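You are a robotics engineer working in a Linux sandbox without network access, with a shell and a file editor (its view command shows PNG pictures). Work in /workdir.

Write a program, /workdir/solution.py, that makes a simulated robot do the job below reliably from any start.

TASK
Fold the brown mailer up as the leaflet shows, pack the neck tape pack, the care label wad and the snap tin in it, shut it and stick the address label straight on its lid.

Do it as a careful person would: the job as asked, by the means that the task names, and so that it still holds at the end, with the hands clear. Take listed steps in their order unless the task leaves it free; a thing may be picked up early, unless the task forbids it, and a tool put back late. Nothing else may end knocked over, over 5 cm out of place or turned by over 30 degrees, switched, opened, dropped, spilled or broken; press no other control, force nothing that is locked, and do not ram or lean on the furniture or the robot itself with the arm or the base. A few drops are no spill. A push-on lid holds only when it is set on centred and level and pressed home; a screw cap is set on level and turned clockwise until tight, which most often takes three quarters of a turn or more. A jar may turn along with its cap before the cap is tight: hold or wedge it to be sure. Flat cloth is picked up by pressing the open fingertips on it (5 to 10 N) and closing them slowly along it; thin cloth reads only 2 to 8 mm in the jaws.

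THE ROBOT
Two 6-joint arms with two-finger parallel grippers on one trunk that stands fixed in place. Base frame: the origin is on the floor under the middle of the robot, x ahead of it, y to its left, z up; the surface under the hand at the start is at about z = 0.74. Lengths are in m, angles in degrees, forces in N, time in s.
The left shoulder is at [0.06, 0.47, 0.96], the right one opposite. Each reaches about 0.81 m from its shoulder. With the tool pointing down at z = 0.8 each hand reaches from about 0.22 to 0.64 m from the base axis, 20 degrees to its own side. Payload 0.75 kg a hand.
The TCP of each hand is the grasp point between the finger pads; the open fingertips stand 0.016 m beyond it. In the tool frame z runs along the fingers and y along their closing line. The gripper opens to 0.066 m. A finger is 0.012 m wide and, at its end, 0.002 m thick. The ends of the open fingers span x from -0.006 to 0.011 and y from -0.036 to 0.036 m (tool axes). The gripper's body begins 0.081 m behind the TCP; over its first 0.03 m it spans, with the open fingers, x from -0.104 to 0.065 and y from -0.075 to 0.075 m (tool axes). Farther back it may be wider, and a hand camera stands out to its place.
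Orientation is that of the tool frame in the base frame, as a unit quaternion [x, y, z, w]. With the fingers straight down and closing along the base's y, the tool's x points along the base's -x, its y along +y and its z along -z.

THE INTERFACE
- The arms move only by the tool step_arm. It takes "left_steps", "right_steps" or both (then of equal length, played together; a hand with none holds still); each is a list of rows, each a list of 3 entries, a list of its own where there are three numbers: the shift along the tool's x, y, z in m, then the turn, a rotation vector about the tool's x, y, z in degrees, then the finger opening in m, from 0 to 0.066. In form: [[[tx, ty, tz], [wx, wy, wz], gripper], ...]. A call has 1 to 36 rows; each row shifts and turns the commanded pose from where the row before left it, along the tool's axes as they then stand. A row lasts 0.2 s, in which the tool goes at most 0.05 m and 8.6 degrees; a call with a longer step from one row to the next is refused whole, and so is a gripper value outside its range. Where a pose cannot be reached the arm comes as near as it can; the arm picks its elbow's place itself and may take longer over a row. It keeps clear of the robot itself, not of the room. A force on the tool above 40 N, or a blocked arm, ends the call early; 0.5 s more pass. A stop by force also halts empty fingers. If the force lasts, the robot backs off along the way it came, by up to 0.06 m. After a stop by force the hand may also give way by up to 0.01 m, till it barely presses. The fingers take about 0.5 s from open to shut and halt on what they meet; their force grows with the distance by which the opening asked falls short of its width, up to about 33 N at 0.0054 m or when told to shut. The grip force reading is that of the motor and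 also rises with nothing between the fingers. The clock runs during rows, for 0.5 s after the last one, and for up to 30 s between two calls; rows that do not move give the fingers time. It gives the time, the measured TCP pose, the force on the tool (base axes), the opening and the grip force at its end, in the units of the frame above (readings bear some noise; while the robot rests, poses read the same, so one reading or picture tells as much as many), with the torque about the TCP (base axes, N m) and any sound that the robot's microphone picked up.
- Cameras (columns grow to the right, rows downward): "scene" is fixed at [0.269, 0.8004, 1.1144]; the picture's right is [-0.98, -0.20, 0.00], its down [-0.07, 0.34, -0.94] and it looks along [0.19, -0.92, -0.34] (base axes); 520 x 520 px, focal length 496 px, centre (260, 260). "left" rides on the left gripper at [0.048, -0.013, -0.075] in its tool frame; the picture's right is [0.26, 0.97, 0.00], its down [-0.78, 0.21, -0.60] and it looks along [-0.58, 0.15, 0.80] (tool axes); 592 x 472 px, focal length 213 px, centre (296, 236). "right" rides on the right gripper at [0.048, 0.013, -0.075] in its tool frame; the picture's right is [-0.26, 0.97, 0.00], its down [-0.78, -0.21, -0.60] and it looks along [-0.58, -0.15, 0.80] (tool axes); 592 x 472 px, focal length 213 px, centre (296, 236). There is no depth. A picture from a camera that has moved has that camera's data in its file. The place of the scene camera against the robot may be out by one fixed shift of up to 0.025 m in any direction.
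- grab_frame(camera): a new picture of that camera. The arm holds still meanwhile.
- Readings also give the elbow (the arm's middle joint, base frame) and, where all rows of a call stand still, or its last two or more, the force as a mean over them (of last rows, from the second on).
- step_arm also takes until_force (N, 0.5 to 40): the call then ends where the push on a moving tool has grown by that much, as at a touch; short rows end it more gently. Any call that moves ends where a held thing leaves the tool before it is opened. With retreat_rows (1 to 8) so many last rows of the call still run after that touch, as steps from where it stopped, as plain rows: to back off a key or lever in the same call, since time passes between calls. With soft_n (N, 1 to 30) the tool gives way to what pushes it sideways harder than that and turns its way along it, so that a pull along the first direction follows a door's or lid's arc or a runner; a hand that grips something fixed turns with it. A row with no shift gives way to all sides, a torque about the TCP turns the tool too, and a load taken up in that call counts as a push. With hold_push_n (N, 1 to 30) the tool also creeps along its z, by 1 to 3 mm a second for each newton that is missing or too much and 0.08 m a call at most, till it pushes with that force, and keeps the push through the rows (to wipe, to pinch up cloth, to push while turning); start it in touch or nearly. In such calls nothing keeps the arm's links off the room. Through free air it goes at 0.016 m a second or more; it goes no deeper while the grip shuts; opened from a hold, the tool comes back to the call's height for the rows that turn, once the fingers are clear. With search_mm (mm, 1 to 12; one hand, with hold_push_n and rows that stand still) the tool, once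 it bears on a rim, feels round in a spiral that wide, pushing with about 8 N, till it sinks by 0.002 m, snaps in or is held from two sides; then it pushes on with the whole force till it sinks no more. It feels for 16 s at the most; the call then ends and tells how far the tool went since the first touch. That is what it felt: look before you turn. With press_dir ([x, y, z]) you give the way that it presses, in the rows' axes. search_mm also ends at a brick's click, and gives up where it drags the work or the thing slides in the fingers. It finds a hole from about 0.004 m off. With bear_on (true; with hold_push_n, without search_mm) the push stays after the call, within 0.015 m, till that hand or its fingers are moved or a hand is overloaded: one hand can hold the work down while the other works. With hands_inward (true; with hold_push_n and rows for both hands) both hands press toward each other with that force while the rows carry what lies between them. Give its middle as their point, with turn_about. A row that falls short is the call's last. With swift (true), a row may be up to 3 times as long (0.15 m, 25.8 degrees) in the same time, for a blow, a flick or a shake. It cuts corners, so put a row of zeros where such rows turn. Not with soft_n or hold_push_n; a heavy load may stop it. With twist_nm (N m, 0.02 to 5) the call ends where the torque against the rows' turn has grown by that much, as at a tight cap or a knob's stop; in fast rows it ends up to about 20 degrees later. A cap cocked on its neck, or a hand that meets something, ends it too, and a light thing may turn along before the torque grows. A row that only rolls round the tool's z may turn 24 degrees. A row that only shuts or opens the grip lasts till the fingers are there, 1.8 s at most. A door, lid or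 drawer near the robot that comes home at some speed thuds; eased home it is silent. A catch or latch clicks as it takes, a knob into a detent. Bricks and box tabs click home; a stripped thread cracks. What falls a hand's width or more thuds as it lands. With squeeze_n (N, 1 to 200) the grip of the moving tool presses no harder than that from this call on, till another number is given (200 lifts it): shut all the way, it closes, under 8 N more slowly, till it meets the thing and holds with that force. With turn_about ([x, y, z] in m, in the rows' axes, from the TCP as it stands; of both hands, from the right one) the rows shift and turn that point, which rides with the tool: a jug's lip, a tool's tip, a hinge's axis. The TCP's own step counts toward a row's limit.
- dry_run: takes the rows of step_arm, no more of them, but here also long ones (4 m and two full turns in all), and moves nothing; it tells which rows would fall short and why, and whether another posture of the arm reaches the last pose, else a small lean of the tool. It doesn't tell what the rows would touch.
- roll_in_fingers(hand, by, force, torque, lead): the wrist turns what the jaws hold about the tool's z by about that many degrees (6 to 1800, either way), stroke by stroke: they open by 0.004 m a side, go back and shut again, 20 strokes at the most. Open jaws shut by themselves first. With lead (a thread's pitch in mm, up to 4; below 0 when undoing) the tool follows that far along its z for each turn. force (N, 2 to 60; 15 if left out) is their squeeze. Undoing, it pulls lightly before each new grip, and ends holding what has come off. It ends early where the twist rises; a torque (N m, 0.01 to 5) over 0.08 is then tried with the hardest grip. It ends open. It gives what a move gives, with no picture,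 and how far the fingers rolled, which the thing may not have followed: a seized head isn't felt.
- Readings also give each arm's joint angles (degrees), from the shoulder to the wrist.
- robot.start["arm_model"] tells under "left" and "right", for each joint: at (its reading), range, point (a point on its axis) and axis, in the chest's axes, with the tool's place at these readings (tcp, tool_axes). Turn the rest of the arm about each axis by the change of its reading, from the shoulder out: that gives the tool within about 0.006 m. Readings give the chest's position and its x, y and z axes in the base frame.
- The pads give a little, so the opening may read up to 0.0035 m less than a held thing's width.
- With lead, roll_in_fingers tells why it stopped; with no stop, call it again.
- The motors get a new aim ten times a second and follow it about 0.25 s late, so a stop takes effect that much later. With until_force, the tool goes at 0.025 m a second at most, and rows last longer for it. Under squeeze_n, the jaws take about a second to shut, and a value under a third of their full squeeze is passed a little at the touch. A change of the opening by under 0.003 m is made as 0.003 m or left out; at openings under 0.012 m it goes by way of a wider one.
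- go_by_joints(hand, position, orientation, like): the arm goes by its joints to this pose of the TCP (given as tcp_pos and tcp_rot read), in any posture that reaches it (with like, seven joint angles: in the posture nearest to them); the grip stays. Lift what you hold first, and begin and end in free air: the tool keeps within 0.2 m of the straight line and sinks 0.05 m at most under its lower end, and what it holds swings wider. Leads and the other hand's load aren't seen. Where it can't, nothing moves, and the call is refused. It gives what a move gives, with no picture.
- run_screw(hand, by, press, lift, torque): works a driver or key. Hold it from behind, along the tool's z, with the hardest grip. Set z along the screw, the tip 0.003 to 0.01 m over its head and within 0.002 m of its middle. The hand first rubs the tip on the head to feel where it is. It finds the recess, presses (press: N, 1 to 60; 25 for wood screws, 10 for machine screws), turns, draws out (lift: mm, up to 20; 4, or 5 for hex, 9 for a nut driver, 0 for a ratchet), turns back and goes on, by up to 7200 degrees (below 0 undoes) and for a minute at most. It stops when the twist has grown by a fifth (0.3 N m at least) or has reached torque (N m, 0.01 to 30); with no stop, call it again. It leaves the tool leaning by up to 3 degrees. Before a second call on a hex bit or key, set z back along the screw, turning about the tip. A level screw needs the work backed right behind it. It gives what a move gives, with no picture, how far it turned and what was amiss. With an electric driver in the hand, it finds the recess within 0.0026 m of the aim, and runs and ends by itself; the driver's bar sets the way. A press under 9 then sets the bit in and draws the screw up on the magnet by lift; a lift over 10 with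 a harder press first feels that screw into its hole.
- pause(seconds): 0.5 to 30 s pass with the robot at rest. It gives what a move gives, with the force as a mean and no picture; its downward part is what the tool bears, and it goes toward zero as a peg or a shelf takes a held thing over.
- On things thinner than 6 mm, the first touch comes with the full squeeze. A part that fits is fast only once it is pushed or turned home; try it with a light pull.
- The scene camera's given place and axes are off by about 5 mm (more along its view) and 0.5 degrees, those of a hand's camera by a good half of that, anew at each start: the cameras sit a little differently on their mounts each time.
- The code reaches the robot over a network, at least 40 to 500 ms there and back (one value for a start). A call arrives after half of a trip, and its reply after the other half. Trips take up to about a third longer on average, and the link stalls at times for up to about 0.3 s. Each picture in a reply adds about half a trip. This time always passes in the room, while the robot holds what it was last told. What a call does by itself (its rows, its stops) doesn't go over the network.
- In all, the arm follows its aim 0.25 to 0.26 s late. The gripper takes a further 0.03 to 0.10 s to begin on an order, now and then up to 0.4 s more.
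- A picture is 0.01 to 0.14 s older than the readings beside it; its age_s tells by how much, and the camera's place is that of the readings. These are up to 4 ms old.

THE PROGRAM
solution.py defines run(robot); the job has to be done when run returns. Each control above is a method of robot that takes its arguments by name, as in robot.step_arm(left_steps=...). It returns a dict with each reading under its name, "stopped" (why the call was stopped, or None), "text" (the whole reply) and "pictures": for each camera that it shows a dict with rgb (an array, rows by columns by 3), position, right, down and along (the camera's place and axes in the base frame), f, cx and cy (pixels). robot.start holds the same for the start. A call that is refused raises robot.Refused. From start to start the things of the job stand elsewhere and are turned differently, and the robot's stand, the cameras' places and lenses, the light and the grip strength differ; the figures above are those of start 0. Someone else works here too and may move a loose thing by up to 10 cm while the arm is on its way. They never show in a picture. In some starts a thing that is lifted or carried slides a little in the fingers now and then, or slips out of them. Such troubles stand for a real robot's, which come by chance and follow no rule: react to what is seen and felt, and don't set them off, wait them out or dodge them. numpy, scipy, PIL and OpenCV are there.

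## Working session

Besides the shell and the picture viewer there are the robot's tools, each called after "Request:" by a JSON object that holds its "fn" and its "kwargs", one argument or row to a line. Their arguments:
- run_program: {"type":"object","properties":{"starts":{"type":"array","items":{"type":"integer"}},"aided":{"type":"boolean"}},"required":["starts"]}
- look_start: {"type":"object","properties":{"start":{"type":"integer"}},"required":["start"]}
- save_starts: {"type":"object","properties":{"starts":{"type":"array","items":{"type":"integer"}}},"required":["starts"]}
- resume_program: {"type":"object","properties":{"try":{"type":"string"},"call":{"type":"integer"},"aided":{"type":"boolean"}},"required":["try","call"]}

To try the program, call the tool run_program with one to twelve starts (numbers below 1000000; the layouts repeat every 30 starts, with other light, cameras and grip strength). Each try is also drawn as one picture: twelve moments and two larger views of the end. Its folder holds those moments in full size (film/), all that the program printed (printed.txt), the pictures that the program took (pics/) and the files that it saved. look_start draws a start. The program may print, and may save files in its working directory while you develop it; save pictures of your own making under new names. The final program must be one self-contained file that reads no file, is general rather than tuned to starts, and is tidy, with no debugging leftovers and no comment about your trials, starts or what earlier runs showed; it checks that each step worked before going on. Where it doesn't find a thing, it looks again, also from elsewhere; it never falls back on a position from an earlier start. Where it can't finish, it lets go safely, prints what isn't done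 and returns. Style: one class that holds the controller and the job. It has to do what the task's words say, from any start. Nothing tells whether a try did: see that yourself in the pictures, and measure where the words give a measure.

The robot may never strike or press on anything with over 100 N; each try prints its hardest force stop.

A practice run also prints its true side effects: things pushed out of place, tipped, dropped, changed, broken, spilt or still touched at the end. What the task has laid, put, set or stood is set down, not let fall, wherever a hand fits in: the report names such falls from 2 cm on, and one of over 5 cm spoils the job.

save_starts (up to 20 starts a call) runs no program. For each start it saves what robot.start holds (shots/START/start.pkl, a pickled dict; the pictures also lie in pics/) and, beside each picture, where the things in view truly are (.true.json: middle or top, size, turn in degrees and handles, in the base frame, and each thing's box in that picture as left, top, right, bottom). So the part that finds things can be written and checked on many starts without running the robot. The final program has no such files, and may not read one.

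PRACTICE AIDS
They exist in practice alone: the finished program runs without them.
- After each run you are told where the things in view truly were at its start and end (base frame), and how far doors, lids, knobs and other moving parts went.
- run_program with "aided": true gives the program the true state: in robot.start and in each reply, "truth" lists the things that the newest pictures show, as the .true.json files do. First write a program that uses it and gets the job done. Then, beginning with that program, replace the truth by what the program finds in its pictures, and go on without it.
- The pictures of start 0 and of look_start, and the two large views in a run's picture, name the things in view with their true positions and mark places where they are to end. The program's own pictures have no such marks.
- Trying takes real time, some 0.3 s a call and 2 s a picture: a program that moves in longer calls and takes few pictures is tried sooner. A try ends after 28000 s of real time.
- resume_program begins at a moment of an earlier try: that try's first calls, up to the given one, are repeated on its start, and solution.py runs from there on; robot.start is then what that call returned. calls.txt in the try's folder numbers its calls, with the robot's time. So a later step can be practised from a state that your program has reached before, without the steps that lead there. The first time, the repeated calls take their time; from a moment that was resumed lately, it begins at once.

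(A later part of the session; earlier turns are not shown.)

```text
truly, at the end (base frame, m): address label middle [0.377, 0.076, 0.804], turned -80.0 degrees; brown mailer left wall top middle [0.367, 0.164, 0.805], turned to 88.3 degrees (shut 90.0, open 0.0); brown mailer right wall top middle [0.397, -0.014, 0.804], turned to 92.0 degrees (shut 90.0, open 0.0); label feeder middle [0.403, -0.214, 0.777], turned -80.0 degrees; brown mailer left outer wall middle [0.366, 0.168, 0.773], turned to 89.6 degrees (shut 90.0, open 0.0); brown mailer left inner wall middle [0.368, 0.16, 0.774], turned to 91.0 degrees (shut 90.0, open 0.0); brown mailer left lid wing middle [0.37, 0.154, 0.779], turned to 94.8 degrees (shut 90.0, open 0.0); brown mailer right outer wall middle [0.397, -0.017, 0.773], turned to 89.6 degrees (shut 90.0, open 0.0); brown mailer right lid wing middle [0.396, -0.003, 0.779], turned to 94.9 degrees (shut 90.0, open 0.0); brown mailer right inner wall middle [0.396, -0.01, 0.773], turned to 87.4 degrees (shut 90.0, open 0.0); brown mailer lid middle [0.382, 0.075, 0.802], turned to 91.5 degrees (shut 90.0, open 0.0); brown mailer front wall middle [0.326, 0.066, 0.773], turned to 89.4 degrees (shut 90.0, open 0.0); brown mailer tuck flap middle [0.329, 0.066, 0.772], turned to 88.1 degrees (shut 90.0, open 0.0); brown mailer back wall middle [0.437, 0.085, 0.773], turned to 90.9 degrees (shut 90.0, open 0.0); trim board middle [0.346, 0.464, 0.744], turned 42.0 degrees; pressing cloth middle [0.47, -0.409, 0.762], its own corners [[0.421, -0.491, 0.75], [0.524, -0.483, 0.748], [0.528, -0.334, 0.767], [0.391, -0.345, 0.796]], 35% lying open
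truly, parts that move: brown mailer right outer wall turns from 90 (shut) to 0 (open) degrees: -0 at the start, -0.9 to 90.4 on the way, 89.6 at the end; brown mailer right front ear turns from 90 (shut) to 0 (open) degrees: -0 at the start, -62.6 to 143.9 on the way, 89.5 at the end; brown mailer right wall top turns from 90 (shut) to 0 (open) degrees: 0 at the start, -0.1 to 97.8 on the way, 92 at the end; brown mailer front wall turns from 90 (shut) to 0 (open) degrees: 0 at the start, 0 to 156.8 on the way, 89.4 at the end; brown mailer right back ear turns from 90 (shut) to 0 (open) degrees: 0 at the start, -45.2 to 143.4 on the way, 89.5 at the end; brown mailer back wall turns from 90 (shut) to 0 (open) degrees: -0 at the start, -0 to 163.1 on the way, 90.9 at the end; brown mailer right inner wall turns from 90 (shut) to 0 (open) degrees: 0 at the start, -0.1 to 114.6 on the way, 87.4 at the end; brown mailer left outer wall turns from 90 (shut) to 0 (open) degrees: -0 at the start, -1.9 to 90.4 on the way, 89.6 at the end
The mailer is folded, packed, shut and labelled.

start 201: the program ran to its end; ended at 1449 s after 647 calls; force stops 0; side effects: none; picture: runs/133_start201/film.png
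truly, at the start (base frame, m): brown mailer middle [0.347, -0.041, 0.741], turned -116.0 degrees; neck tape pack middle [0.548, 0.3, 0.756], turned -118.0 degrees; brown mailer inside top [0.351, -0.043, 0.743], turned -116.0 degrees; care label wad middle [0.422, 0.358, 0.757], turned -111.0 degrees; snap tin middle [0.481, 0.326, 0.757], turned -115.0 degrees; address label middle [0.426, -0.318, 0.816], turned -105.0 degrees; trim board middle [0.486, 0.328, 0.744], turned -115.0 degrees; brown mailer left inner wall middle [0.433, 0.133, 0.741], turned to 0.0 degrees (shut 90.0, open 0.0); brown mailer front wall middle [0.269, -0.002, 0.741], turned to 0.0 degrees (shut 90.0, open 0.0); brown mailer left front ear middle [0.32, 0.1, 0.741], turned to -0.0 degrees (shut 90.0, open 0.0); brown mailer right front ear middle [0.219, -0.106, 0.741], turned to -0.0 degrees (shut 90.0, open 0.0); brown mailer right outer wall middle [0.292, -0.153, 0.741], turned to -0.0 degrees (shut 90.0, open 0.0); brown mailer left wall top middle [0.418, 0.102, 0.741], turned to 0.0 degrees (shut 90.0, open 0.0); brown mailer right wall top middle [0.277, -0.185, 0.741], turned to 0.0 degrees (shut 90.0, open 0.0); brown mailer left outer wall middle [0.403, 0.071, 0.741], turned to -0.0 degrees (shut 90.0, open 0.0); brown mailer back wall middle [0.426, -0.08, 0.741], turned to -0.0 degrees (shut 90.0, open 0.0)
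truly, at the end (base frame, m): address label middle [0.363, 0.075, 0.804], turned -92.0 degrees; brown mailer left wall top middle [0.366, 0.163, 0.805], turned to 89.7 degrees (shut 90.0, open 0.0); brown mailer right wall top middle [0.365, -0.017, 0.804], turned to 91.1 degrees (shut 90.0, open 0.0); brown mailer left outer wall middle [0.366, 0.166, 0.773], turned to 89.6 degrees (shut 90.0, open 0.0); brown mailer right outer wall middle [0.365, -0.021, 0.773], turned to 89.6 degrees (shut 90.0, open 0.0); brown mailer left inner wall middle [0.366, 0.159, 0.774], turned to 89.6 degrees (shut 90.0, open 0.0); brown mailer left lid wing middle [0.367, 0.152, 0.779], turned to 95.8 degrees (shut 90.0, open 0.0); brown mailer right lid wing middle [0.366, -0.007, 0.779], turned to 95.8 degrees (shut 90.0, open 0.0); brown mailer right inner wall middle [0.365, -0.014, 0.773], turned to 88.3 degrees (shut 90.0, open 0.0); trim board middle [0.486, 0.328, 0.744], turned -115.0 degrees; brown mailer lid middle [0.366, 0.073, 0.802], turned to 91.5 degrees (shut 90.0, open 0.0); brown mailer front wall middle [0.309, 0.073, 0.773], turned to 89.4 degrees (shut 90.0, open 0.0); brown mailer tuck flap middle [0.312, 0.073, 0.772], turned to 88.1 degrees (shut 90.0, open 0.0); brown mailer back wall middle [0.421, 0.072, 0.773], turned to 90.9 degrees (shut 90.0, open 0.0); label feeder middle [0.485, -0.332, 0.777], turned -105.0 degrees
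truly, parts that move: brown mailer left inner wall turns from 90 (shut) to 0 (open) degrees: 0 at the start, -0.6 to 115.7 on the way, 89.6 at the end; brown mailer front wall turns from 90 (shut) to 0 (open) degrees: 0 at the start, 0 to 151.8 on the way, 89.4 at the end; brown mailer left front ear turns from 90 (shut) to 0 (open) degrees: -0 at the start, -18.4 to 143.5 on the way, 89.5 at the end; brown mailer right front ear turns from 90 (shut) to 0 (open) degrees: -0 at the start, -41.8 to 143.1 on the way, 89.5 at the end; brown mailer right outer wall turns from 90 (shut) to 0 (open) degrees: -0 at the start, -0.1 to 90.3 on the way, 89.6 at the end; brown mailer left wall top turns from 90 (shut) to 0 (open) degrees: 0 at the start, -0.4 to 99.8 on the way, 89.7 at the end; brown mailer right wall top turns from 90 (shut) to 0 (open) degrees: 0 at the start, 0 to 98.3 on the way, 91.1 at the end; brown mailer left outer wall turns from 90 (shut) to 0 (open) degrees: -0 at the start, -0.9 to 90.4 on the way, 89.6 at the end
The mailer is folded, packed, shut and labelled.

start 202: the program ran to its end; ended at 1262 s after 640 calls; force stops 0; side effects: none; picture: runs/133_start202/film.png
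truly, at the start (base frame, m): brown mailer middle [0.33, -0.043, 0.741], turned -87.0 degrees; neck tape pack middle [0.434, 0.308, 0.756], turned 20.0 degrees; brown mailer inside top [0.334, -0.043, 0.743], turned -87.0 degrees; care label wad middle [0.488, 0.181, 0.757], turned 27.0 degrees; snap tin middle [0.465, 0.244, 0.757], turned 23.0 degrees; address label middle [0.371, -0.343, 0.816], turned -99.0 degrees; brown mailer right outer wall middle [0.337, -0.168, 0.741], turned to -0.0 degrees (shut 90.0, open 0.0); brown mailer right wall top middle [0.339, -0.203, 0.741], turned to 0.0 degrees (shut 90.0, open 0.0); brown mailer right front ear middle [0.25, -0.163, 0.741], turned to -0.0 degrees (shut 90.0, open 0.0); brown mailer right back ear middle [0.423, -0.153, 0.741], turned to 0.0 degrees (shut 90.0, open 0.0); brown mailer front wall middle [0.242, -0.048, 0.741], turned to 0.0 degrees (shut 90.0, open 0.0); brown mailer back wall middle [0.418, -0.038, 0.741], turned to -0.0 degrees (shut 90.0, open 0.0); brown mailer right inner wall middle [0.341, -0.237, 0.741], turned to 0.0 degrees (shut 90.0, open 0.0); brown mailer right lid wing middle [0.51, -0.138, 0.741], turned to 0.0 degrees (shut 90.0, open 0.0); brown mailer left outer wall middle [0.323, 0.082, 0.741], turned to -0.0 degrees (shut 90.0, open 0.0); brown mailer lid middle [0.504, -0.033, 0.741], turned to -0.0 degrees (shut 90.0, open 0.0)
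truly, at the end (base frame, m): address label middle [0.305, -0.012, 0.804], turned -85.0 degrees; brown mailer left wall top middle [0.302, 0.081, 0.805], turned to 87.9 degrees (shut 90.0, open 0.0); brown mailer right wall top middle [0.315, -0.099, 0.804], turned to 94.1 degrees (shut 90.0, open 0.0); brown mailer left outer wall middle [0.301, 0.084, 0.773], turned to 89.6 degrees (shut 90.0, open 0.0); brown mailer right outer wall middle [0.315, -0.102, 0.773], turned to 89.6 degrees (shut 90.0, open 0.0); brown mailer left inner wall middle [0.302, 0.077, 0.774], turned to 91.4 degrees (shut 90.0, open 0.0); brown mailer left lid wing middle [0.303, 0.071, 0.779], turned to 95.5 degrees (shut 90.0, open 0.0); brown mailer right lid wing middle [0.315, -0.089, 0.779], turned to 93.0 degrees (shut 90.0, open 0.0); brown mailer right inner wall middle [0.315, -0.095, 0.773], turned to 85.3 degrees (shut 90.0, open 0.0); brown mailer lid middle [0.309, -0.009, 0.802], turned to 91.2 degrees (shut 90.0, open 0.0); label feeder middle [0.431, -0.352, 0.777], turned -99.0 degrees; brown mailer front wall middle [0.251, -0.013, 0.773], turned to 89.2 degrees (shut 90.0, open 0.0); brown mailer tuck flap middle [0.254, -0.013, 0.772], turned to 88.4 degrees (shut 90.0, open 0.0); brown mailer back wall middle [0.364, -0.005, 0.773], turned to 91.2 degrees (shut 90.0, open 0.0); trim board middle [0.46, 0.245, 0.744], turned 23.0 degrees; pressing cloth middle [0.47, -0.559, 0.762], its own corners [[0.421, -0.641, 0.75], [0.524, -0.633, 0.748], [0.528, -0.484, 0.767], [0.391, -0.495, 0.796]], 35% lying open
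truly, parts that move: brown mailer right outer wall turns from 90 (shut) to 0 (open) degrees: -0 at the start, -0.7 to 90.4 on the way, 89.6 at the end; brown mailer right wall top turns from 90 (shut) to 0 (open) degrees: 0 at the start, -0.5 to 98 on the way, 94.1 at the end; brown mailer right front ear turns from 90 (shut) to 0 (open) degrees: -0 at the start, -68.8 to 142.6 on the way, 89.5 at the end; brown mailer right back ear turns from 90 (shut) to 0 (open) degrees: 0 at the start, -43.4 to 145.4 on the way, 89.5 at the end; brown mailer front wall turns from 90 (shut) to 0 (open) degrees: 0 at the start, 0 to 160.3 on the way, 89.2 at the end; brown mailer back wall turns from 90 (shut) to 0 (open) degrees: -0 at the start, -0 to 163.1 on the way, 91.2 at the end; brown mailer right inner wall turns from 90 (shut) to 0 (open) degrees: 0 at the start, -0.1 to 112.2 on the way, 85.3 at the end; brown mailer right lid wing turns from 90 (shut) to 0 (open) degrees: 0 at the start, 0 to 158.5 on the way, 93 at the end
The mailer is folded, packed, shut and labelled.

start 203: the program ran to its end; ended at 1413 s after 699 calls; force stops 0; side effects: none; picture: runs/133_start203/film.png
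truly, at the start (base frame, m): brown mailer middle [0.325, 0.083, 0.741], turned -114.0 degrees; neck tape pack middle [0.434, 0.36, 0.756], turned 84.0 degrees; brown mailer inside top [0.329, 0.081, 0.743], turned -114.0 degrees; care label wad middle [0.572, 0.353, 0.757], turned 91.0 degrees; snap tin middle [0.505, 0.36, 0.757], turned 87.0 degrees; address label middle [0.391, -0.17, 0.816], turned -108.0 degrees; brown mailer right outer wall middle [0.275, -0.032, 0.741], turned to -0.0 degrees (shut 90.0, open 0.0); brown mailer right wall top middle [0.261, -0.064, 0.741], turned to 0.0 degrees (shut 90.0, open 0.0); brown mailer left inner wall middle [0.403, 0.261, 0.741], turned to 0.0 degrees (shut 90.0, open 0.0); brown mailer right back ear middle [0.358, -0.057, 0.741], turned to 0.0 degrees (shut 90.0, open 0.0); brown mailer right front ear middle [0.2, 0.012, 0.741], turned to -0.0 degrees (shut 90.0, open 0.0); brown mailer left wall top middle [0.389, 0.229, 0.741], turned to 0.0 degrees (shut 90.0, open 0.0); brown mailer right inner wall middle [0.247, -0.095, 0.741], turned to 0.0 degrees (shut 90.0, open 0.0); trim board middle [0.502, 0.356, 0.744], turned 87.0 degrees; brown mailer back wall middle [0.406, 0.047, 0.741], turned to -0.0 degrees (shut 90.0, open 0.0); brown mailer front wall middle [0.245, 0.118, 0.741], turned to 0.0 degrees (shut 90.0, open 0.0)
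truly, at the end (base frame, m): address label middle [0.334, 0.055, 0.804], turned -85.0 degrees; brown mailer right wall top middle [0.343, -0.038, 0.804], turned to 93.9 degrees (shut 90.0, open 0.0); brown mailer left wall top middle [0.326, 0.141, 0.805], turned to 88.3 degrees (shut 90.0, open 0.0); brown mailer right outer wall middle [0.343, -0.041, 0.773], turned to 89.6 degrees (shut 90.0, open 0.0); brown mailer left outer wall middle [0.326, 0.145, 0.773], turned to 89.6 degrees (shut 90.0, open 0.0); brown mailer right lid wing middle [0.343, -0.028, 0.779], turned to 95.0 degrees (shut 90.0, open 0.0); brown mailer left lid wing middle [0.328, 0.133, 0.779], turned to 90.9 degrees (shut 90.0, open 0.0); brown mailer right inner wall middle [0.342, -0.034, 0.773], turned to 85.4 degrees (shut 90.0, open 0.0); brown mailer left inner wall middle [0.326, 0.138, 0.774], turned to 91.0 degrees (shut 90.0, open 0.0); label feeder middle [0.449, -0.188, 0.777], turned -108.0 degrees; brown mailer lid middle [0.335, 0.052, 0.802], turned to 91.4 degrees (shut 90.0, open 0.0); brown mailer front wall middle [0.278, 0.046, 0.773], turned to 89.4 degrees (shut 90.0, open 0.0); brown mailer tuck flap middle [0.281, 0.047, 0.772], turned to 88.2 degrees (shut 90.0, open 0.0); brown mailer back wall middle [0.39, 0.057, 0.773], turned to 91.0 degrees (shut 90.0, open 0.0); trim board middle [0.502, 0.357, 0.744], turned 87.0 degrees; pressing cloth middle [0.47, -0.409, 0.762], its own corners [[0.421, -0.491, 0.75], [0.524, -0.483, 0.748], [0.528, -0.334, 0.767], [0.391, -0.345, 0.796]], 35% lying open
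truly, parts that move: brown mailer right outer wall turns from 90 (shut) to 0 (open) degrees: -0 at the start, -0.4 to 90.4 on the way, 89.6 at the end; brown mailer right wall top turns from 90 (shut) to 0 (open) degrees: 0 at the start, -0.1 to 99.9 on the way, 93.9 at the end; brown mailer left inner wall turns from 90 (shut) to 0 (open) degrees: 0 at the start, -0.1 to 111.4 on the way, 91 at the end; brown mailer right back ear turns from 90 (shut) to 0 (open) degrees: 0 at the start, -43.1 to 146.4 on the way, 89.5 at the end; brown mailer right front ear turns from 90 (shut) to 0 (open) degrees: -0 at the start, -58.2 to 141.1 on the way, 89.5 at the end; brown mailer left wall top turns from 90 (shut) to 0 (open) degrees: 0 at the start, -1.3 to 97.8 on the way, 88.3 at the end; brown mailer right inner wall turns from 90 (shut) to 0 (open) degrees: 0 at the start, -0.4 to 111.3 on the way, 85.4 at the end; brown mailer back wall turns from 90 (shut) to 0 (open) degrees: -0 at the start, -0 to 163 on the way, 91 at the end
The mailer is folded, packed, shut and labelled.

start 205: the program ran to its end; ended at 1304 s after 643 calls; force stops 0; side effects: none; picture: runs/133_start205/film.png
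truly, at the start (base frame, m): brown mailer middle [0.326, 0.075, 0.741], turned -85.0 degrees; neck tape pack middle [0.445, 0.45, 0.756], turned 20.0 degrees; brown mailer inside top [0.33, 0.075, 0.743], turned -85.0 degrees; care label wad middle [0.499, 0.322, 0.757], turned 27.0 degrees; snap tin middle [0.476, 0.386, 0.757], turned 23.0 degrees; address label middle [0.365, -0.194, 0.816], turned -119.0 degrees; brown mailer right outer wall middle [0.338, -0.05, 0.741], turned to -0.0 degrees (shut 90.0, open 0.0); brown mailer right wall top middle [0.342, -0.084, 0.741], turned to 0.0 degrees (shut 90.0, open 0.0); brown mailer right back ear middle [0.424, -0.031, 0.741], turned to 0.0 degrees (shut 90.0, open 0.0); brown mailer right inner wall middle [0.345, -0.118, 0.741], turned to 0.0 degrees (shut 90.0, open 0.0); brown mailer right front ear middle [0.251, -0.048, 0.741], turned to -0.0 degrees (shut 90.0, open 0.0); brown mailer back wall middle [0.414, 0.083, 0.741], turned to -0.0 degrees (shut 90.0, open 0.0); brown mailer front wall middle [0.239, 0.067, 0.741], turned to 0.0 degrees (shut 90.0, open 0.0); trim board middle [0.472, 0.387, 0.744], turned 23.0 degrees; brown mailer right lid wing middle [0.51, -0.013, 0.741], turned to 0.0 degrees (shut 90.0, open 0.0); label feeder middle [0.418, -0.224, 0.777], turned -119.0 degrees
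truly, at the end (base frame, m): address label middle [0.379, 0.079, 0.804], turned -82.0 degrees; brown mailer left wall top middle [0.368, 0.165, 0.805], turned to 88.6 degrees (shut 90.0, open 0.0); brown mailer right wall top middle [0.397, -0.013, 0.804], turned to 94.0 degrees (shut 90.0, open 0.0); label feeder middle [0.418, -0.224, 0.777], turned -119.0 degrees; brown mailer left outer wall middle [0.367, 0.169, 0.773], turned to 89.6 degrees (shut 90.0, open 0.0); brown mailer right outer wall middle [0.397, -0.016, 0.773], turned to 89.6 degrees (shut 90.0, open 0.0); brown mailer left inner wall middle [0.368, 0.162, 0.774], turned to 90.7 degrees (shut 90.0, open 0.0); brown mailer left lid wing middle [0.37, 0.155, 0.779], turned to 96.4 degrees (shut 90.0, open 0.0); brown mailer right lid wing middle [0.396, -0.002, 0.779], turned to 96.0 degrees (shut 90.0, open 0.0); brown mailer right inner wall middle [0.396, -0.009, 0.773], turned to 85.4 degrees (shut 90.0, open 0.0); brown mailer lid middle [0.382, 0.076, 0.802], turned to 91.3 degrees (shut 90.0, open 0.0); brown mailer front wall middle [0.326, 0.067, 0.773], turned to 89.3 degrees (shut 90.0, open 0.0); brown mailer tuck flap middle [0.329, 0.068, 0.772], turned to 88.3 degrees (shut 90.0, open 0.0); trim board middle [0.472, 0.387, 0.744], turned 23.0 degrees; brown mailer back wall middle [0.437, 0.085, 0.773], turned to 91.1 degrees (shut 90.0, open 0.0); pressing cloth middle [0.47, -0.459, 0.762], its own corners [[0.421, -0.541, 0.75], [0.524, -0.533, 0.748], [0.528, -0.384, 0.767], [0.391, -0.395, 0.796]], 35% lying open
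truly, parts that move: brown mailer right outer wall turns from 90 (shut) to 0 (open) degrees: -0 at the start, -1.6 to 90.3 on the way, 89.6 at the end; brown mailer right wall top turns from 90 (shut) to 0 (open) degrees: 0 at the start, -0.9 to 98.1 on the way, 94 at the end; brown mailer right back ear turns from 90 (shut) to 0 (open) degrees: 0 at the start, -45.2 to 144.5 on the way, 89.5 at the end; brown mailer right inner wall turns from 90 (shut) to 0 (open) degrees: 0 at the start, -0.2 to 114.8 on the way, 85.4 at the end; brown mailer right front ear turns from 90 (shut) to 0 (open) degrees: -0 at the start, -59 to 142.2 on the way, 89.5 at the end; brown mailer back wall turns from 90 (shut) to 0 (open) degrees: -0 at the start, -0 to 163.1 on the way, 91.1 at the end; brown mailer front wall turns from 90 (shut) to 0 (open) degrees: 0 at the start, 0 to 157.3 on the way, 89.3 at the end; brown mailer right lid wing turns from 90 (shut) to 0 (open) degrees: 0 at the start, 0 to 160.8 on the way, 96 at the end
The mailer is folded, packed, shut and labelled.

start 207: the program ran to its end; ended at 1333 s after 595 calls; force stops 0; side effects: none; picture: runs/133_start207/film.png
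truly, at the start (base frame, m): brown mailer middle [0.298, -0.017, 0.741], turned -91.0 degrees; neck tape pack middle [0.323, 0.338, 0.756], turned 73.0 degrees; brown mailer inside top [0.302, -0.017, 0.743], turned -91.0 degrees; care label wad middle [0.457, 0.303, 0.757], turned 80.0 degrees; snap tin middle [0.393, 0.324, 0.757], turned 76.0 degrees; address label middle [0.367, -0.325, 0.816], turned -78.0 degrees; brown mailer back wall middle [0.386, -0.019, 0.741], turned to -0.0 degrees (shut 90.0, open 0.0); brown mailer right back ear middle [0.381, -0.134, 0.741], turned to 0.0 degrees (shut 90.0, open 0.0); brown mailer right outer wall middle [0.295, -0.142, 0.741], turned to -0.0 degrees (shut 90.0, open 0.0); brown mailer right wall top middle [0.294, -0.177, 0.741], turned to 0.0 degrees (shut 90.0, open 0.0); brown mailer lid middle [0.472, -0.022, 0.741], turned to -0.0 degrees (shut 90.0, open 0.0); trim board middle [0.389, 0.321, 0.744], turned 76.0 degrees; brown mailer front wall middle [0.21, -0.015, 0.741], turned to 0.0 degrees (shut 90.0, open 0.0); brown mailer right lid wing middle [0.47, -0.127, 0.741], turned to 0.0 degrees (shut 90.0, open 0.0); brown mailer right front ear middle [0.208, -0.13, 0.741], turned to -0.0 degrees (shut 90.0, open 0.0); brown mailer right inner wall middle [0.293, -0.211, 0.741], turned to 0.0 degrees (shut 90.0, open 0.0)
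truly, at the end (base frame, m): address label middle [0.347, 0.055, 0.804], turned -87.0 degrees; brown mailer left wall top middle [0.341, 0.142, 0.805], turned to 89.5 degrees (shut 90.0, open 0.0); brown mailer right wall top middle [0.356, -0.038, 0.805], turned to 88.9 degrees (shut 90.0, open 0.0); brown mailer left outer wall middle [0.341, 0.146, 0.773], turned to 89.6 degrees (shut 90.0, open 0.0); brown mailer left lid wing middle [0.343, 0.133, 0.779], turned to 93.6 degrees (shut 90.0, open 0.0); brown mailer left inner wall middle [0.342, 0.139, 0.774], turned to 89.9 degrees (shut 90.0, open 0.0); brown mailer right outer wall middle [0.356, -0.041, 0.773], turned to 89.6 degrees (shut 90.0, open 0.0); brown mailer right lid wing middle [0.356, -0.028, 0.779], turned to 93.1 degrees (shut 90.0, open 0.0); brown mailer right inner wall middle [0.355, -0.034, 0.774], turned to 90.5 degrees (shut 90.0, open 0.0); trim board middle [0.389, 0.321, 0.744], turned 76.0 degrees; label feeder middle [0.426, -0.311, 0.777], turned -80.0 degrees; brown mailer lid middle [0.349, 0.052, 0.802], turned to 91.3 degrees (shut 90.0, open 0.0); brown mailer front wall middle [0.292, 0.048, 0.773], turned to 89.3 degrees (shut 90.0, open 0.0); brown mailer tuck flap middle [0.295, 0.048, 0.772], turned to 88.2 degrees (shut 90.0, open 0.0); brown mailer back wall middle [0.404, 0.057, 0.773], turned to 91.1 degrees (shut 90.0, open 0.0); pressing cloth middle [0.47, -0.509, 0.762], its own corners [[0.421, -0.591, 0.75], [0.524, -0.583, 0.748], [0.528, -0.434, 0.767], [0.391, -0.445, 0.796]], 35% lying open
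truly, parts that move: brown mailer back wall turns from 90 (shut) to 0 (open) degrees: -0 at the start, -0 to 163.3 on the way, 91.1 at the end; brown mailer right back ear turns from 90 (shut) to 0 (open) degrees: 0 at the start, -43.4 to 144.8 on the way, 89.5 at the end; brown mailer right outer wall turns from 90 (shut) to 0 (open) degrees: -0 at the start, -1.6 to 90.4 on the way, 89.6 at the end; brown mailer right wall top turns from 90 (shut) to 0 (open) degrees: 0 at the start, -0.1 to 100 on the way, 88.9 at the end; brown mailer lid turns from 90 (shut) to 0 (open) degrees: -0 at the start, -56.3 to 91.5 on the way, 91.3 at the end; brown mailer front wall turns from 90 (shut) to 0 (open) degrees: 0 at the start, 0 to 158 on the way, 89.3 at the end; brown mailer right lid wing turns from 90 (shut) to 0 (open) degrees: 0 at the start, 0 to 157.2 on the way, 93.1 at the end; brown mailer right front ear turns from 90 (shut) to 0 (open) degrees: -0 at the start, -65.1 to 146.4 on the way, 89.5 at the end
The mailer is folded, packed, shut and labelled.

start 209: the program ran to its end; ended at 1281 s after 631 calls; force stops 0; side effects: none; picture: runs/133_start209/film.png
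truly, at the start (base frame, m): brown mailer middle [0.314, -0.033, 0.741], turned -80.0 degrees; neck tape pack middle [0.483, 0.315, 0.756], turned 15.0 degrees; brown mailer inside top [0.318, -0.032, 0.743], turned -80.0 degrees; care label wad middle [0.526, 0.184, 0.757], turned 22.0 degrees; snap tin middle [0.509, 0.249, 0.757], turned 18.0 degrees; address label middle [0.41, -0.348, 0.816], turned -78.0 degrees; trim board middle [0.504, 0.25, 0.744], turned 18.0 degrees; brown mailer left inner wall middle [0.279, 0.158, 0.741], turned to 0.0 degrees (shut 90.0, open 0.0); brown mailer left back ear middle [0.378, 0.096, 0.741], turned to 0.0 degrees (shut 90.0, open 0.0); brown mailer left lid wing middle [0.467, 0.102, 0.741], turned to 0.0 degrees (shut 90.0, open 0.0); brown mailer left wall top middle [0.285, 0.124, 0.741], turned to 0.0 degrees (shut 90.0, open 0.0); brown mailer front wall middle [0.227, -0.049, 0.741], turned to 0.0 degrees (shut 90.0, open 0.0); brown mailer right front ear middle [0.249, -0.162, 0.741], turned to -0.0 degrees (shut 90.0, open 0.0); brown mailer right outer wall middle [0.336, -0.156, 0.741], turned to -0.0 degrees (shut 90.0, open 0.0); brown mailer left outer wall middle [0.291, 0.09, 0.741], turned to -0.0 degrees (shut 90.0, open 0.0); brown mailer right wall top middle [0.342, -0.19, 0.741], turned to 0.0 degrees (shut 90.0, open 0.0)
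truly, at the end (base frame, m): address label middle [0.306, -0.005, 0.804], turned -85.0 degrees; brown mailer left wall top middle [0.299, 0.087, 0.805], turned to 88.9 degrees (shut 90.0, open 0.0); brown mailer right wall top middle [0.317, -0.093, 0.804], turned to 94.0 degrees (shut 90.0, open 0.0); brown mailer left outer wall middle [0.299, 0.09, 0.773], turned to 89.6 degrees (shut 90.0, open 0.0); brown mailer left inner wall middle [0.299, 0.083, 0.774], turned to 90.5 degrees (shut 90.0, open 0.0); brown mailer right outer wall middle [0.317, -0.096, 0.773], turned to 89.6 degrees (shut 90.0, open 0.0); brown mailer left lid wing middle [0.301, 0.076, 0.779], turned to 95.8 degrees (shut 90.0, open 0.0); brown mailer right lid wing middle [0.316, -0.083, 0.779], turned to 95.1 degrees (shut 90.0, open 0.0); brown mailer right inner wall middle [0.316, -0.089, 0.773], turned to 85.4 degrees (shut 90.0, open 0.0); brown mailer lid middle [0.308, -0.003, 0.802], turned to 91.2 degrees (shut 90.0, open 0.0); brown mailer front wall middle [0.251, -0.009, 0.773], turned to 89.2 degrees (shut 90.0, open 0.0); brown mailer tuck flap middle [0.254, -0.008, 0.772], turned to 88.4 degrees (shut 90.0, open 0.0); label feeder middle [0.469, -0.334, 0.777], turned -80.0 degrees; brown mailer back wall middle [0.363, 0.002, 0.773], turned to 91.2 degrees (shut 90.0, open 0.0); trim board middle [0.504, 0.25, 0.744], turned 18.0 degrees; pressing cloth middle [0.471, -0.558, 0.762], its own corners [[0.421, -0.641, 0.75], [0.525, -0.633, 0.748], [0.528, -0.484, 0.767], [0.39, -0.494, 0.794]], 35% lying open
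truly, parts that move: brown mailer left inner wall turns from 90 (shut) to 0 (open) degrees: 0 at the start, -0.6 to 114.5 on the way, 90.5 at the end; brown mailer left back ear turns from 90 (shut) to 0 (open) degrees: 0 at the start, -78.8 to 145.7 on the way, 89.5 at the end; brown mailer left lid wing turns from 90 (shut) to 0 (open) degrees: 0 at the start, 0 to 161.3 on the way, 95.8 at the end; brown mailer left wall top turns from 90 (shut) to 0 (open) degrees: 0 at the start, -0.1 to 99.4 on the way, 88.9 at the end; brown mailer front wall turns from 90 (shut) to 0 (open) degrees: 0 at the start, 0 to 156.3 on the way, 89.2 at the end; brown mailer right front ear turns from 90 (shut) to 0 (open) degrees: -0 at the start, -58.7 to 144.2 on the way, 89.5 at the end; brown mailer right outer wall turns from 90 (shut) to 0 (open) degrees: -0 at the start, -1.9 to 90.4 on the way, 89.6 at the end; brown mailer left outer wall turns from 90 (shut) to 0 (open) degrees: -0 at the start, -1.3 to 90.4 on the way, 89.6 at the end
The mailer is folded, packed, shut and labelled.
```

```bash
cd /workdir; tail -n 75 runs/133_start195/calls.txt | cut -c1-260; ls runs/133_start195/pics/*.png | tail -24 | xargs -n1 basename | tr '\n' ' '
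```

```text
476 1020.0 s step_arm
477 1021.0 s step_arm
478 1022.2 s step_arm
479 1023.1 s step_arm
480 1023.2 s grab_frame
481 1027.5 s step_arm
482 1029.0 s step_arm
483 1030.4 s step_arm
484 1036.9 s step_arm
485 1039.5 s step_arm
486 1041.6 s step_arm
487 1043.0 s step_arm
488 1047.3 s step_arm
489 1050.6 s step_arm
490 1054.2 s step_arm
491 1064.8 s pause
492 1066.9 s step_arm
493 1067.9 s step_arm
494 1068.8 s step_arm
495 1070.0 s step_arm
496 1071.5 s step_arm
497 1077.0 s step_arm
498 1079.8 s step_arm
499 1080.0 s grab_frame
500 1080.2 s grab_frame
501 1087.2 s step_arm
502 1089.5 s step_arm
503 1091.0 s step_arm
504 1091.8 s step_arm
505 1093.1 s step_arm
506 1094.7 s step_arm
507 1095.6 s step_arm
508 1096.6 s step_arm
509 1097.5 s go_by_joints
510 1100.3 s step_arm
511 1101.2 s go_by_joints
512 1103.3 s step_arm
513 1103.4 s grab_frame
514 1103.7 s grab_frame
515 1110.4 s step_arm
516 1112.6 s step_arm
517 1114.1 s step_arm
518 1114.9 s step_arm
519 1116.2 s step_arm
520 1117.8 s step_arm
521 1118.7 s step_arm
522 1119.7 s step_arm
523 1120.5 s go_by_joints
524 1123.6 s step_arm
525 1124.7 s go_by_joints
526 1126.8 s step_arm
527 1126.9 s grab_frame
528 1127.1 s grab_frame
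529 1133.7 s step_arm
530 1136.0 s step_arm
531 1137.5 s step_arm
532 1138.4 s step_arm
533 1139.6 s step_arm
534 1141.3 s step_arm
535 1142.1 s step_arm
536 1143.2 s step_arm
537 1144.0 s go_by_joints
538 1147.0 s step_arm
539 1147.9 s go_by_joints
540 1150.0 s step_arm
541 1150.1 s grab_frame
542 1150.3 s grab_frame
543 1156.8 s step_arm
544 1159.0 s step_arm
545 1160.5 s step_arm
546 1161.4 s step_arm
547 1162.6 s step_arm
548 1164.3 s step_arm
549 1165.1 s step_arm
550 1166.2 s step_arm
406_left.png 407_right.png 418_left.png 419_right.png 429_right.png 438_right.png 447_right.png 474_left.png 475_right.png 485_left.png 486_right.png 493_left.png 503_left.png 523_left.png 524_right.png 532_right.png 552_left.png 553_right.png 567_left.png 568_right.png 581_left.png 582_right.png 595_left.png 596_right.png 
```

```bash
cd /workdir; cat src/b1_arm.py
```

```text
class MailerJob:
    def __init__(self, robot):
        self.robot = robot
        self.reading = robot.start
        self.rehearsal, self.elsewhere = None, []
        self.shoulder = {h: np.array(robot.start["arm_model"][h]["point"][1]) + robot.start["chest position"]
                         for h in HANDS}
        self.errors = {h: np.zeros(len(ARM_SPREAD)) for h in HANDS}
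        self.mount, self.command, self.aim, self.planned = {}, {}, {}, {}
        self.slack = {h: np.zeros(6) for h in HANDS}
        self.trim = {h: np.zeros((2, 6)) for h in HANDS}
        for h in HANDS:
            p, turn = self.read_pose(h)
            picture = robot.start["pictures"][h]
            self.mount[h] = (turn.T @ (picture["position"] - p), turn.T @ self.given_axes(picture))
            self.take_over(h, OPEN)
        self.box = np.zeros(3)
        self.angles = dict.fromkeys(PANELS, 0.0)
        self.places, self.white, self.way_back = {}, {}, {}
        self.clicks, self.adrift, self.lid_pinch = 0, set(), LID_PINCH
        self.prepare_model()
        self.map_room()

    # ---------------------------------------------------------------- kinematics

    def chain(self, hand, q):
        """Joint axes, points on them, and the TCP's place and axes for these joint angles."""
        s, shoulder = -SIDE[hand], self.shoulder[hand]
        waist = rz(s * q[0])
        upper = waist @ ry(q[1])
        fore = upper @ ry(q[2])
        elbow = shoulder + upper @ UPPER_ARM
        wrist = elbow + fore[:, 2] * FOREARM
        pitch = fore @ rz(s * q[3]) @ ry(q[4])
        turn = pitch @ rz(s * q[5])
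        axes = np.array([s * UP, upper[:, 1], upper[:, 1], s * fore[:, 2], pitch[:, 1], s * turn[:, 2]])
        return axes, np.array([shoulder, shoulder, elbow, wrist, wrist, wrist]), wrist + turn[:, 2] * HAND, turn

    def solve(self, hand, p, turn, near=None):
        """Joint angles that put the TCP at one pose or many; out of reach the elbow comes out straight."""
        x, y, z = np.moveaxis(p - turn[..., 2] * HAND - self.shoulder[hand], -1, 0)
        upper, offset = np.linalg.norm(UPPER_ARM), np.arctan2(UPPER_ARM[0], UPPER_ARM[2])
        bend = np.arccos(np.clip((x * x + y * y + z * z - upper ** 2 - FOREARM ** 2) / (2 * upper * FOREARM), -1, 1))
        lean = np.arctan2(np.hypot(x, y), z) - np.arctan2(FOREARM * np.sin(bend), upper + FOREARM * np.cos(bend))
        waist = np.arctan2(y, x)
        m = Rotation.from_euler("ZY", np.stack([waist, lean + bend], -1)).inv().as_matrix() @ turn
        wrist = [np.arctan2(m[..., 1, 2], m[..., 0, 2]), np.arccos(np.clip(m[..., 2, 2], -1, 1)),
                 np.arctan2(m[..., 2, 1], -m[..., 2, 0])]
        s = -SIDE[hand]
        q = np.degrees(np.stack([waist, lean - offset, bend + offset, *wrist], -1)) * (s, 1, 1, s, 1, s)
        if near is None:
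            return q
        return min(q, wrap(q * (1, 1, 1, 1, -1, 1) + (0, 0, 0, 180, 0, 180)), key=lambda q: abs(wrap(q - near)).sum())

    def postures(self, hand, tips, turns):
        """About the joint readings at one pose of the fingertips or many."""
        q = self.solve(hand, tips - TIP * turns[..., 2], turns)
        return q - self.joint_errors(hand, np.median(q.reshape(-1, 6), 0), self.errors[hand])

    @staticmethod
    def ease(q):
        """How many degrees the arm keeps from its joint stops, a straight elbow and a straight wrist."""
        return np.minimum(q - EASY[:, 0], EASY[:, 1] - q).min(-1)

    def load(self, hand, q):
        """The torque that the arm's own weight puts on each joint."""
        axes, points, _, turn = self.chain(hand, q)
        masses = ((1, 0.8, 0.25 * points[1] + 0.75 * points[2]), (2, 0.75, (points[2] + points[3]) / 2),
                  (4, 0.75, points[3] + 0.085 * turn[:, 2]))
        torque = np.zeros(6)
        for last, mass, middle in masses:
            arm = middle - points
            torque[:last + 1] += (9.8 * mass * (arm[:, 0] * axes[:, 1] - arm[:, 1] * axes[:, 0]))[:last + 1]
        return torque

    def joint_errors(self, hand, q, errors):
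        torque = self.load(hand, q)
        shift = errors[:6].copy()
        shift[1:5] += errors[6:10] * torque[1:5]
        shift[3:5] += errors[10:12] * np.tanh(torque[3:5] / 0.05)
        return shift

    def true_pose(self, hand, q, errors=None):
        """Where the TCP truly is at these joint readings."""
        errors = self.errors[hand] if errors is None else errors
        p, turn = self.chain(hand, q + self.joint_errors(hand, q, errors))[2:]
        tilt = rot([*errors[21:23], 0])
        return self.shoulder[hand] + errors[18:21] + tilt @ (p - self.shoulder[hand]), tilt @ turn

    def joints_for(self, hand, tip, turn, near=None):
        """The joint readings at which the fingertips truly stand there, or None. Just out of reach the tool leans."""
        errors = self.errors[hand]
        back = rot([*errors[21:23], 0]).T
        tip, turn = back @ (tip - self.shoulder[hand] - errors[18:21]), back @ turn
        for lean in range(15):
            leant = rot(lean * unit(np.cross(turn[:, 2], tip))) @ turn
            q = self.solve(hand, self.shoulder[hand] + tip - TIP * leant[:, 2], leant, near)
            q = q - self.joint_errors(hand, q, errors)
            if np.all((q > RANGES[:, 0]) & (q < RANGES[:, 1])):
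                return q
        return None

    def read_pose(self, hand):
        turn = Rotation.from_quat(self.reading[f"{hand}_tcp_rot"]).as_matrix()
        return np.array(self.reading[f"{hand}_tcp_pos"]), turn

    def joints(self, hand):
        coarse = np.delete(self.reading[f"{hand}_joint angles"], 2)
        fine = self.solve(hand, *self.read_pose(hand), coarse)
        return coarse if abs(fine - coarse).max() > 1 else (fine + coarse) / 2

    def tip(self, hand):
        """The true place of the fingertips and the tool's axes."""
        if self.rehearsal is not None:
            return self.aim[hand][:2]
        p, turn = self.true_pose(hand, self.joints(hand))
        return p + TIP * turn[:, 2], turn

    # ---------------------------------------------------------------- motion

    def send(self, rows, **options):
        if self.rehearsal is None:
            self.reading = self.robot.step_arm(**{f"{hand}_steps": steps for hand, steps in rows.items()}, **options)
            self.clicks += self.reading["text"].count("click")
            if "out of reach" in self.reading["text"]:
                self.adrift = set(HANDS)
                for hand in rows:
                    self.take_over(hand, self.aim[hand].gap)
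                raise Setback("an arm could not go all its way")

    def take_over(self, hand, gap):
        """Carries on from the measured pose, which is what the robot commands after a stop."""
        self.command[hand] = self.read_pose(hand)
        self.aim[hand] = Aim(*self.tip(hand), gap)
        self.planned[hand] = self.joints(hand)

    def pin_command(self, hand, p, turn, like):
        """Goes by the joints to a commanded pose in free air. After a stop, this is the only way to know it again."""
        self.reading = self.robot.go_by_joints(hand=hand, position=p.tolist(), like=np.insert(like, 2, 0).tolist(),
                                               orientation=Rotation.from_matrix(turn).as_quat().tolist())
        if self.reading["stopped"]:
            return self.after_stop([hand])
        self.take_over(hand, self.aim[hand].gap)
        self.command[hand], self.adrift = (p, turn), self.adrift - {hand}

    def jump(self, hand, tip, turn, near=None):
        q = self.joints_for(hand, tip, turn, near)
        self.check(q is not None, f"the {hand} hand cannot reach {np.round(tip, 3)}")
        self.pin_command(hand, *self.chain(hand, q)[2:], q)

    def lead(self, hand, q, slack):
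        """How far the command has to lead each joint against its friction and sag."""
        torque = self.load(hand, q)
        friction = np.array([0.19, 0.5 + 0.08 * abs(torque[1]), 0.45, 0.18, 0.27, 0.17])
        sag = np.array([0, 0.2, 0.17, 0, 0.1, 0]) + np.array([0, 0.17, 0, 0.8, 0.55, 0]) * torque
        share = (slack + 1) / 2
        return slack * friction - sag + (1 - share) * self.trim[hand][0] + share * self.trim[hand][1]

    def give(self, hand, q, aim):
        """How far the command has to lie beyond each joint for the fingertips to push as the aim asks."""
        axes, points = self.chain(hand, q)[:2]
        return np.cross(axes, aim.p - points) @ np.asarray(aim.push) / STIFFNESS

    def rows_to(self, hand, aims, gently=False):
        """Rows of step_arm that take the hand through these aims, one row each. Gently, the lead changes sides slowly."""
        poses, q, slack, most = [], self.planned[hand], self.slack[hand], 0.25 if gently else 2
        wanted = q + self.give(hand, q, self.aim[hand])
        for aim in aims:
            before, q = q, self.joints_for(hand, aim.p, aim.turn, q)
            if q is None or abs(q - before).max() > 75:
                raise Setback(f"the {hand} hand cannot reach {np.round(aim.p, 3)}")
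            before, wanted = wanted, q + self.give(hand, q, aim)
            slack = np.clip(slack + np.clip((wanted - before) / 0.08, -most, most), -1, 1)
            poses.append((*self.chain(hand, wanted + self.lead(hand, q, slack))[2:], aim.gap))
        rows, (p, turn) = [], self.command[hand]
        for goal, axes, gap in poses:
            shift, spin = turn.T @ (goal - p), rotvec(turn.T @ axes)
            scale = max(1.0, np.linalg.norm(shift) / 0.049, np.linalg.norm(spin) / 8.5)
            rows.append([(shift / scale).tolist(), (spin / scale).tolist(), float(gap)])
            p, turn = p + turn @ shift / scale, turn @ rot(spin / scale)
        return rows, (p, turn), q, slack

    def move(self, paths, speed=0.12, spin=35.0, wait=0, free=True, gently=False, **options):
        """Takes the hands through their aims together, in straight lines. Returns False after a stop.

        Springy card between the fingers can look like a lost load, so the hands go on after such a stop."""
        paths = {h: [path] if isinstance(path, Aim) else list(path) for h, path in paths.items()}
        steps, last = {h: [] for h in paths}, {h: self.aim[h] for h in paths}
        for i in range(max(map(len, paths.values()))):
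            goals = {h: path[min(i, len(path) - 1)] for h, path in paths.items()}
            turns = {h: rotvec(last[h].turn.T @ goals[h].turn) for h in paths}
            count = max(max(np.linalg.norm(goals[h].p - last[h].p) / speed, np.linalg.norm(turns[h]) / spin,
                            np.linalg.norm(np.subtract(goals[h].push, last[h].push)) / (5 if gently else 25)) for h in paths)
            count = max(1, int(np.ceil(count / ROW_TIME - 1e-6)))
            for h, goal in goals.items():
                a, gap = last[h], last[h].gap if goal.gap is None else goal.gap
                steps[h] += [Aim(a.p + (goal.p - a.p) * t, a.turn @ rot(turns[h] * t), gap,
                                 np.add(a.push, np.subtract(goal.push, a.push) * t))
                             for t in np.arange(1, count + 1) / count]
                last[h] = steps[h][-1]
        if self.rehearsal is not None:
            self.rehearsal += [(h, aim) for h in paths for aim in steps[h][::-3]]
            self.aim.update(last)
            return True
        for h in paths:
            steps[h] += [last[h]] * wait
            self.rows_to(h, steps[h])
        first = 0
        while first < max(map(len, steps.values())):
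            plans = {h: self.rows_to(h, steps[h][first:first + 36], gently) for h in paths}
            self.send({h: plan[0] for h, plan in plans.items()}, **options)
            for h, (rows, self.command[h], self.planned[h], self.slack[h]) in plans.items():
                self.aim[h] = steps[h][first + len(rows) - 1]
            if not self.reading["stopped"]:
                first += 36
                continue
            row = re.search(r"row (\d+).*left the tool", self.reading["stopped"])
            self.after_stop(paths)
            if not row:
                return False
            first = min(first + int(row[1]), max(map(len, steps.values())) - 1)
        for h in paths if free else ():
            if np.linalg.norm(self.tip(h)[0] - self.aim[h].p) > 0.025:
                self.say("ADRIFT", h, 1000 * (self.tip(h)[0] - self.aim[h].p))  #D
                self.adrift.add(h)
            else:
                self.learn_friction(h, 0.4)
        return True

    def after_stop(self, moving):
        """A stop makes both hands' commands their measured poses. A hand that was not moving takes up its aim again."""
        aims, self.adrift = dict(self.aim), set(HANDS)
        for h in HANDS:
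            self.take_over(h, aims[h].gap)
        for h in set(HANDS) - set(moving):
            with suppress(Setback):
                rows, self.command[h], self.planned[h], self.slack[h] = self.rows_to(h, [aims[h]] * 2)
                self.send({h: rows})
                self.aim[h] = aims[h]

    def learn_friction(self, hand, gain):
        miss = self.planned[hand] - self.joints(hand)
        for row, way in enumerate((-1, 1)):
            driven = self.slack[hand] * way > 0.99
            self.trim[hand][row] = np.clip(self.trim[hand][row] + gain * miss * driven, -1.0, 1.0)

    def settle(self, *hands, within=0.0012, tries=3):
        """Nudges the joints until the fingertips stand at their aims."""
        for _ in range(tries):
            off = [h for h in hands if np.linalg.norm(self.tip(h)[0] - self.aim[h].p) > within]
            if not off:
                return
            for h in off:
                self.learn_friction(h, 0.5)
                self.planned[h] = self.joints(h)
            self.move({h: self.aim[h] for h in off}, wait=1)

    def relax(self, hand):
        """Takes the lead against friction out of the command, so that the joints do not creep."""
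        if self.rehearsal is None:
            self.slack[hand] = np.zeros(6)
            rows, self.command[hand] = self.rows_to(hand, [self.aim[hand]])[:2]
            self.send({hand: rows})

    def grip(self, hand, gap, wait=2, **options):
        """Works the fingers alone and returns the opening that they reach (both in millimetres)."""
        gap = gap / 1000
        self.aim[hand] = self.aim[hand]._replace(gap=gap)
        self.send({hand: [[[0, 0, 0], [0, 0, 0], gap]] * wait}, **options)
        if self.reading["stopped"] and self.rehearsal is None:
            self.after_stop([hand])
        return 1000 * self.reading[f"{hand}_finger_gap"]
```

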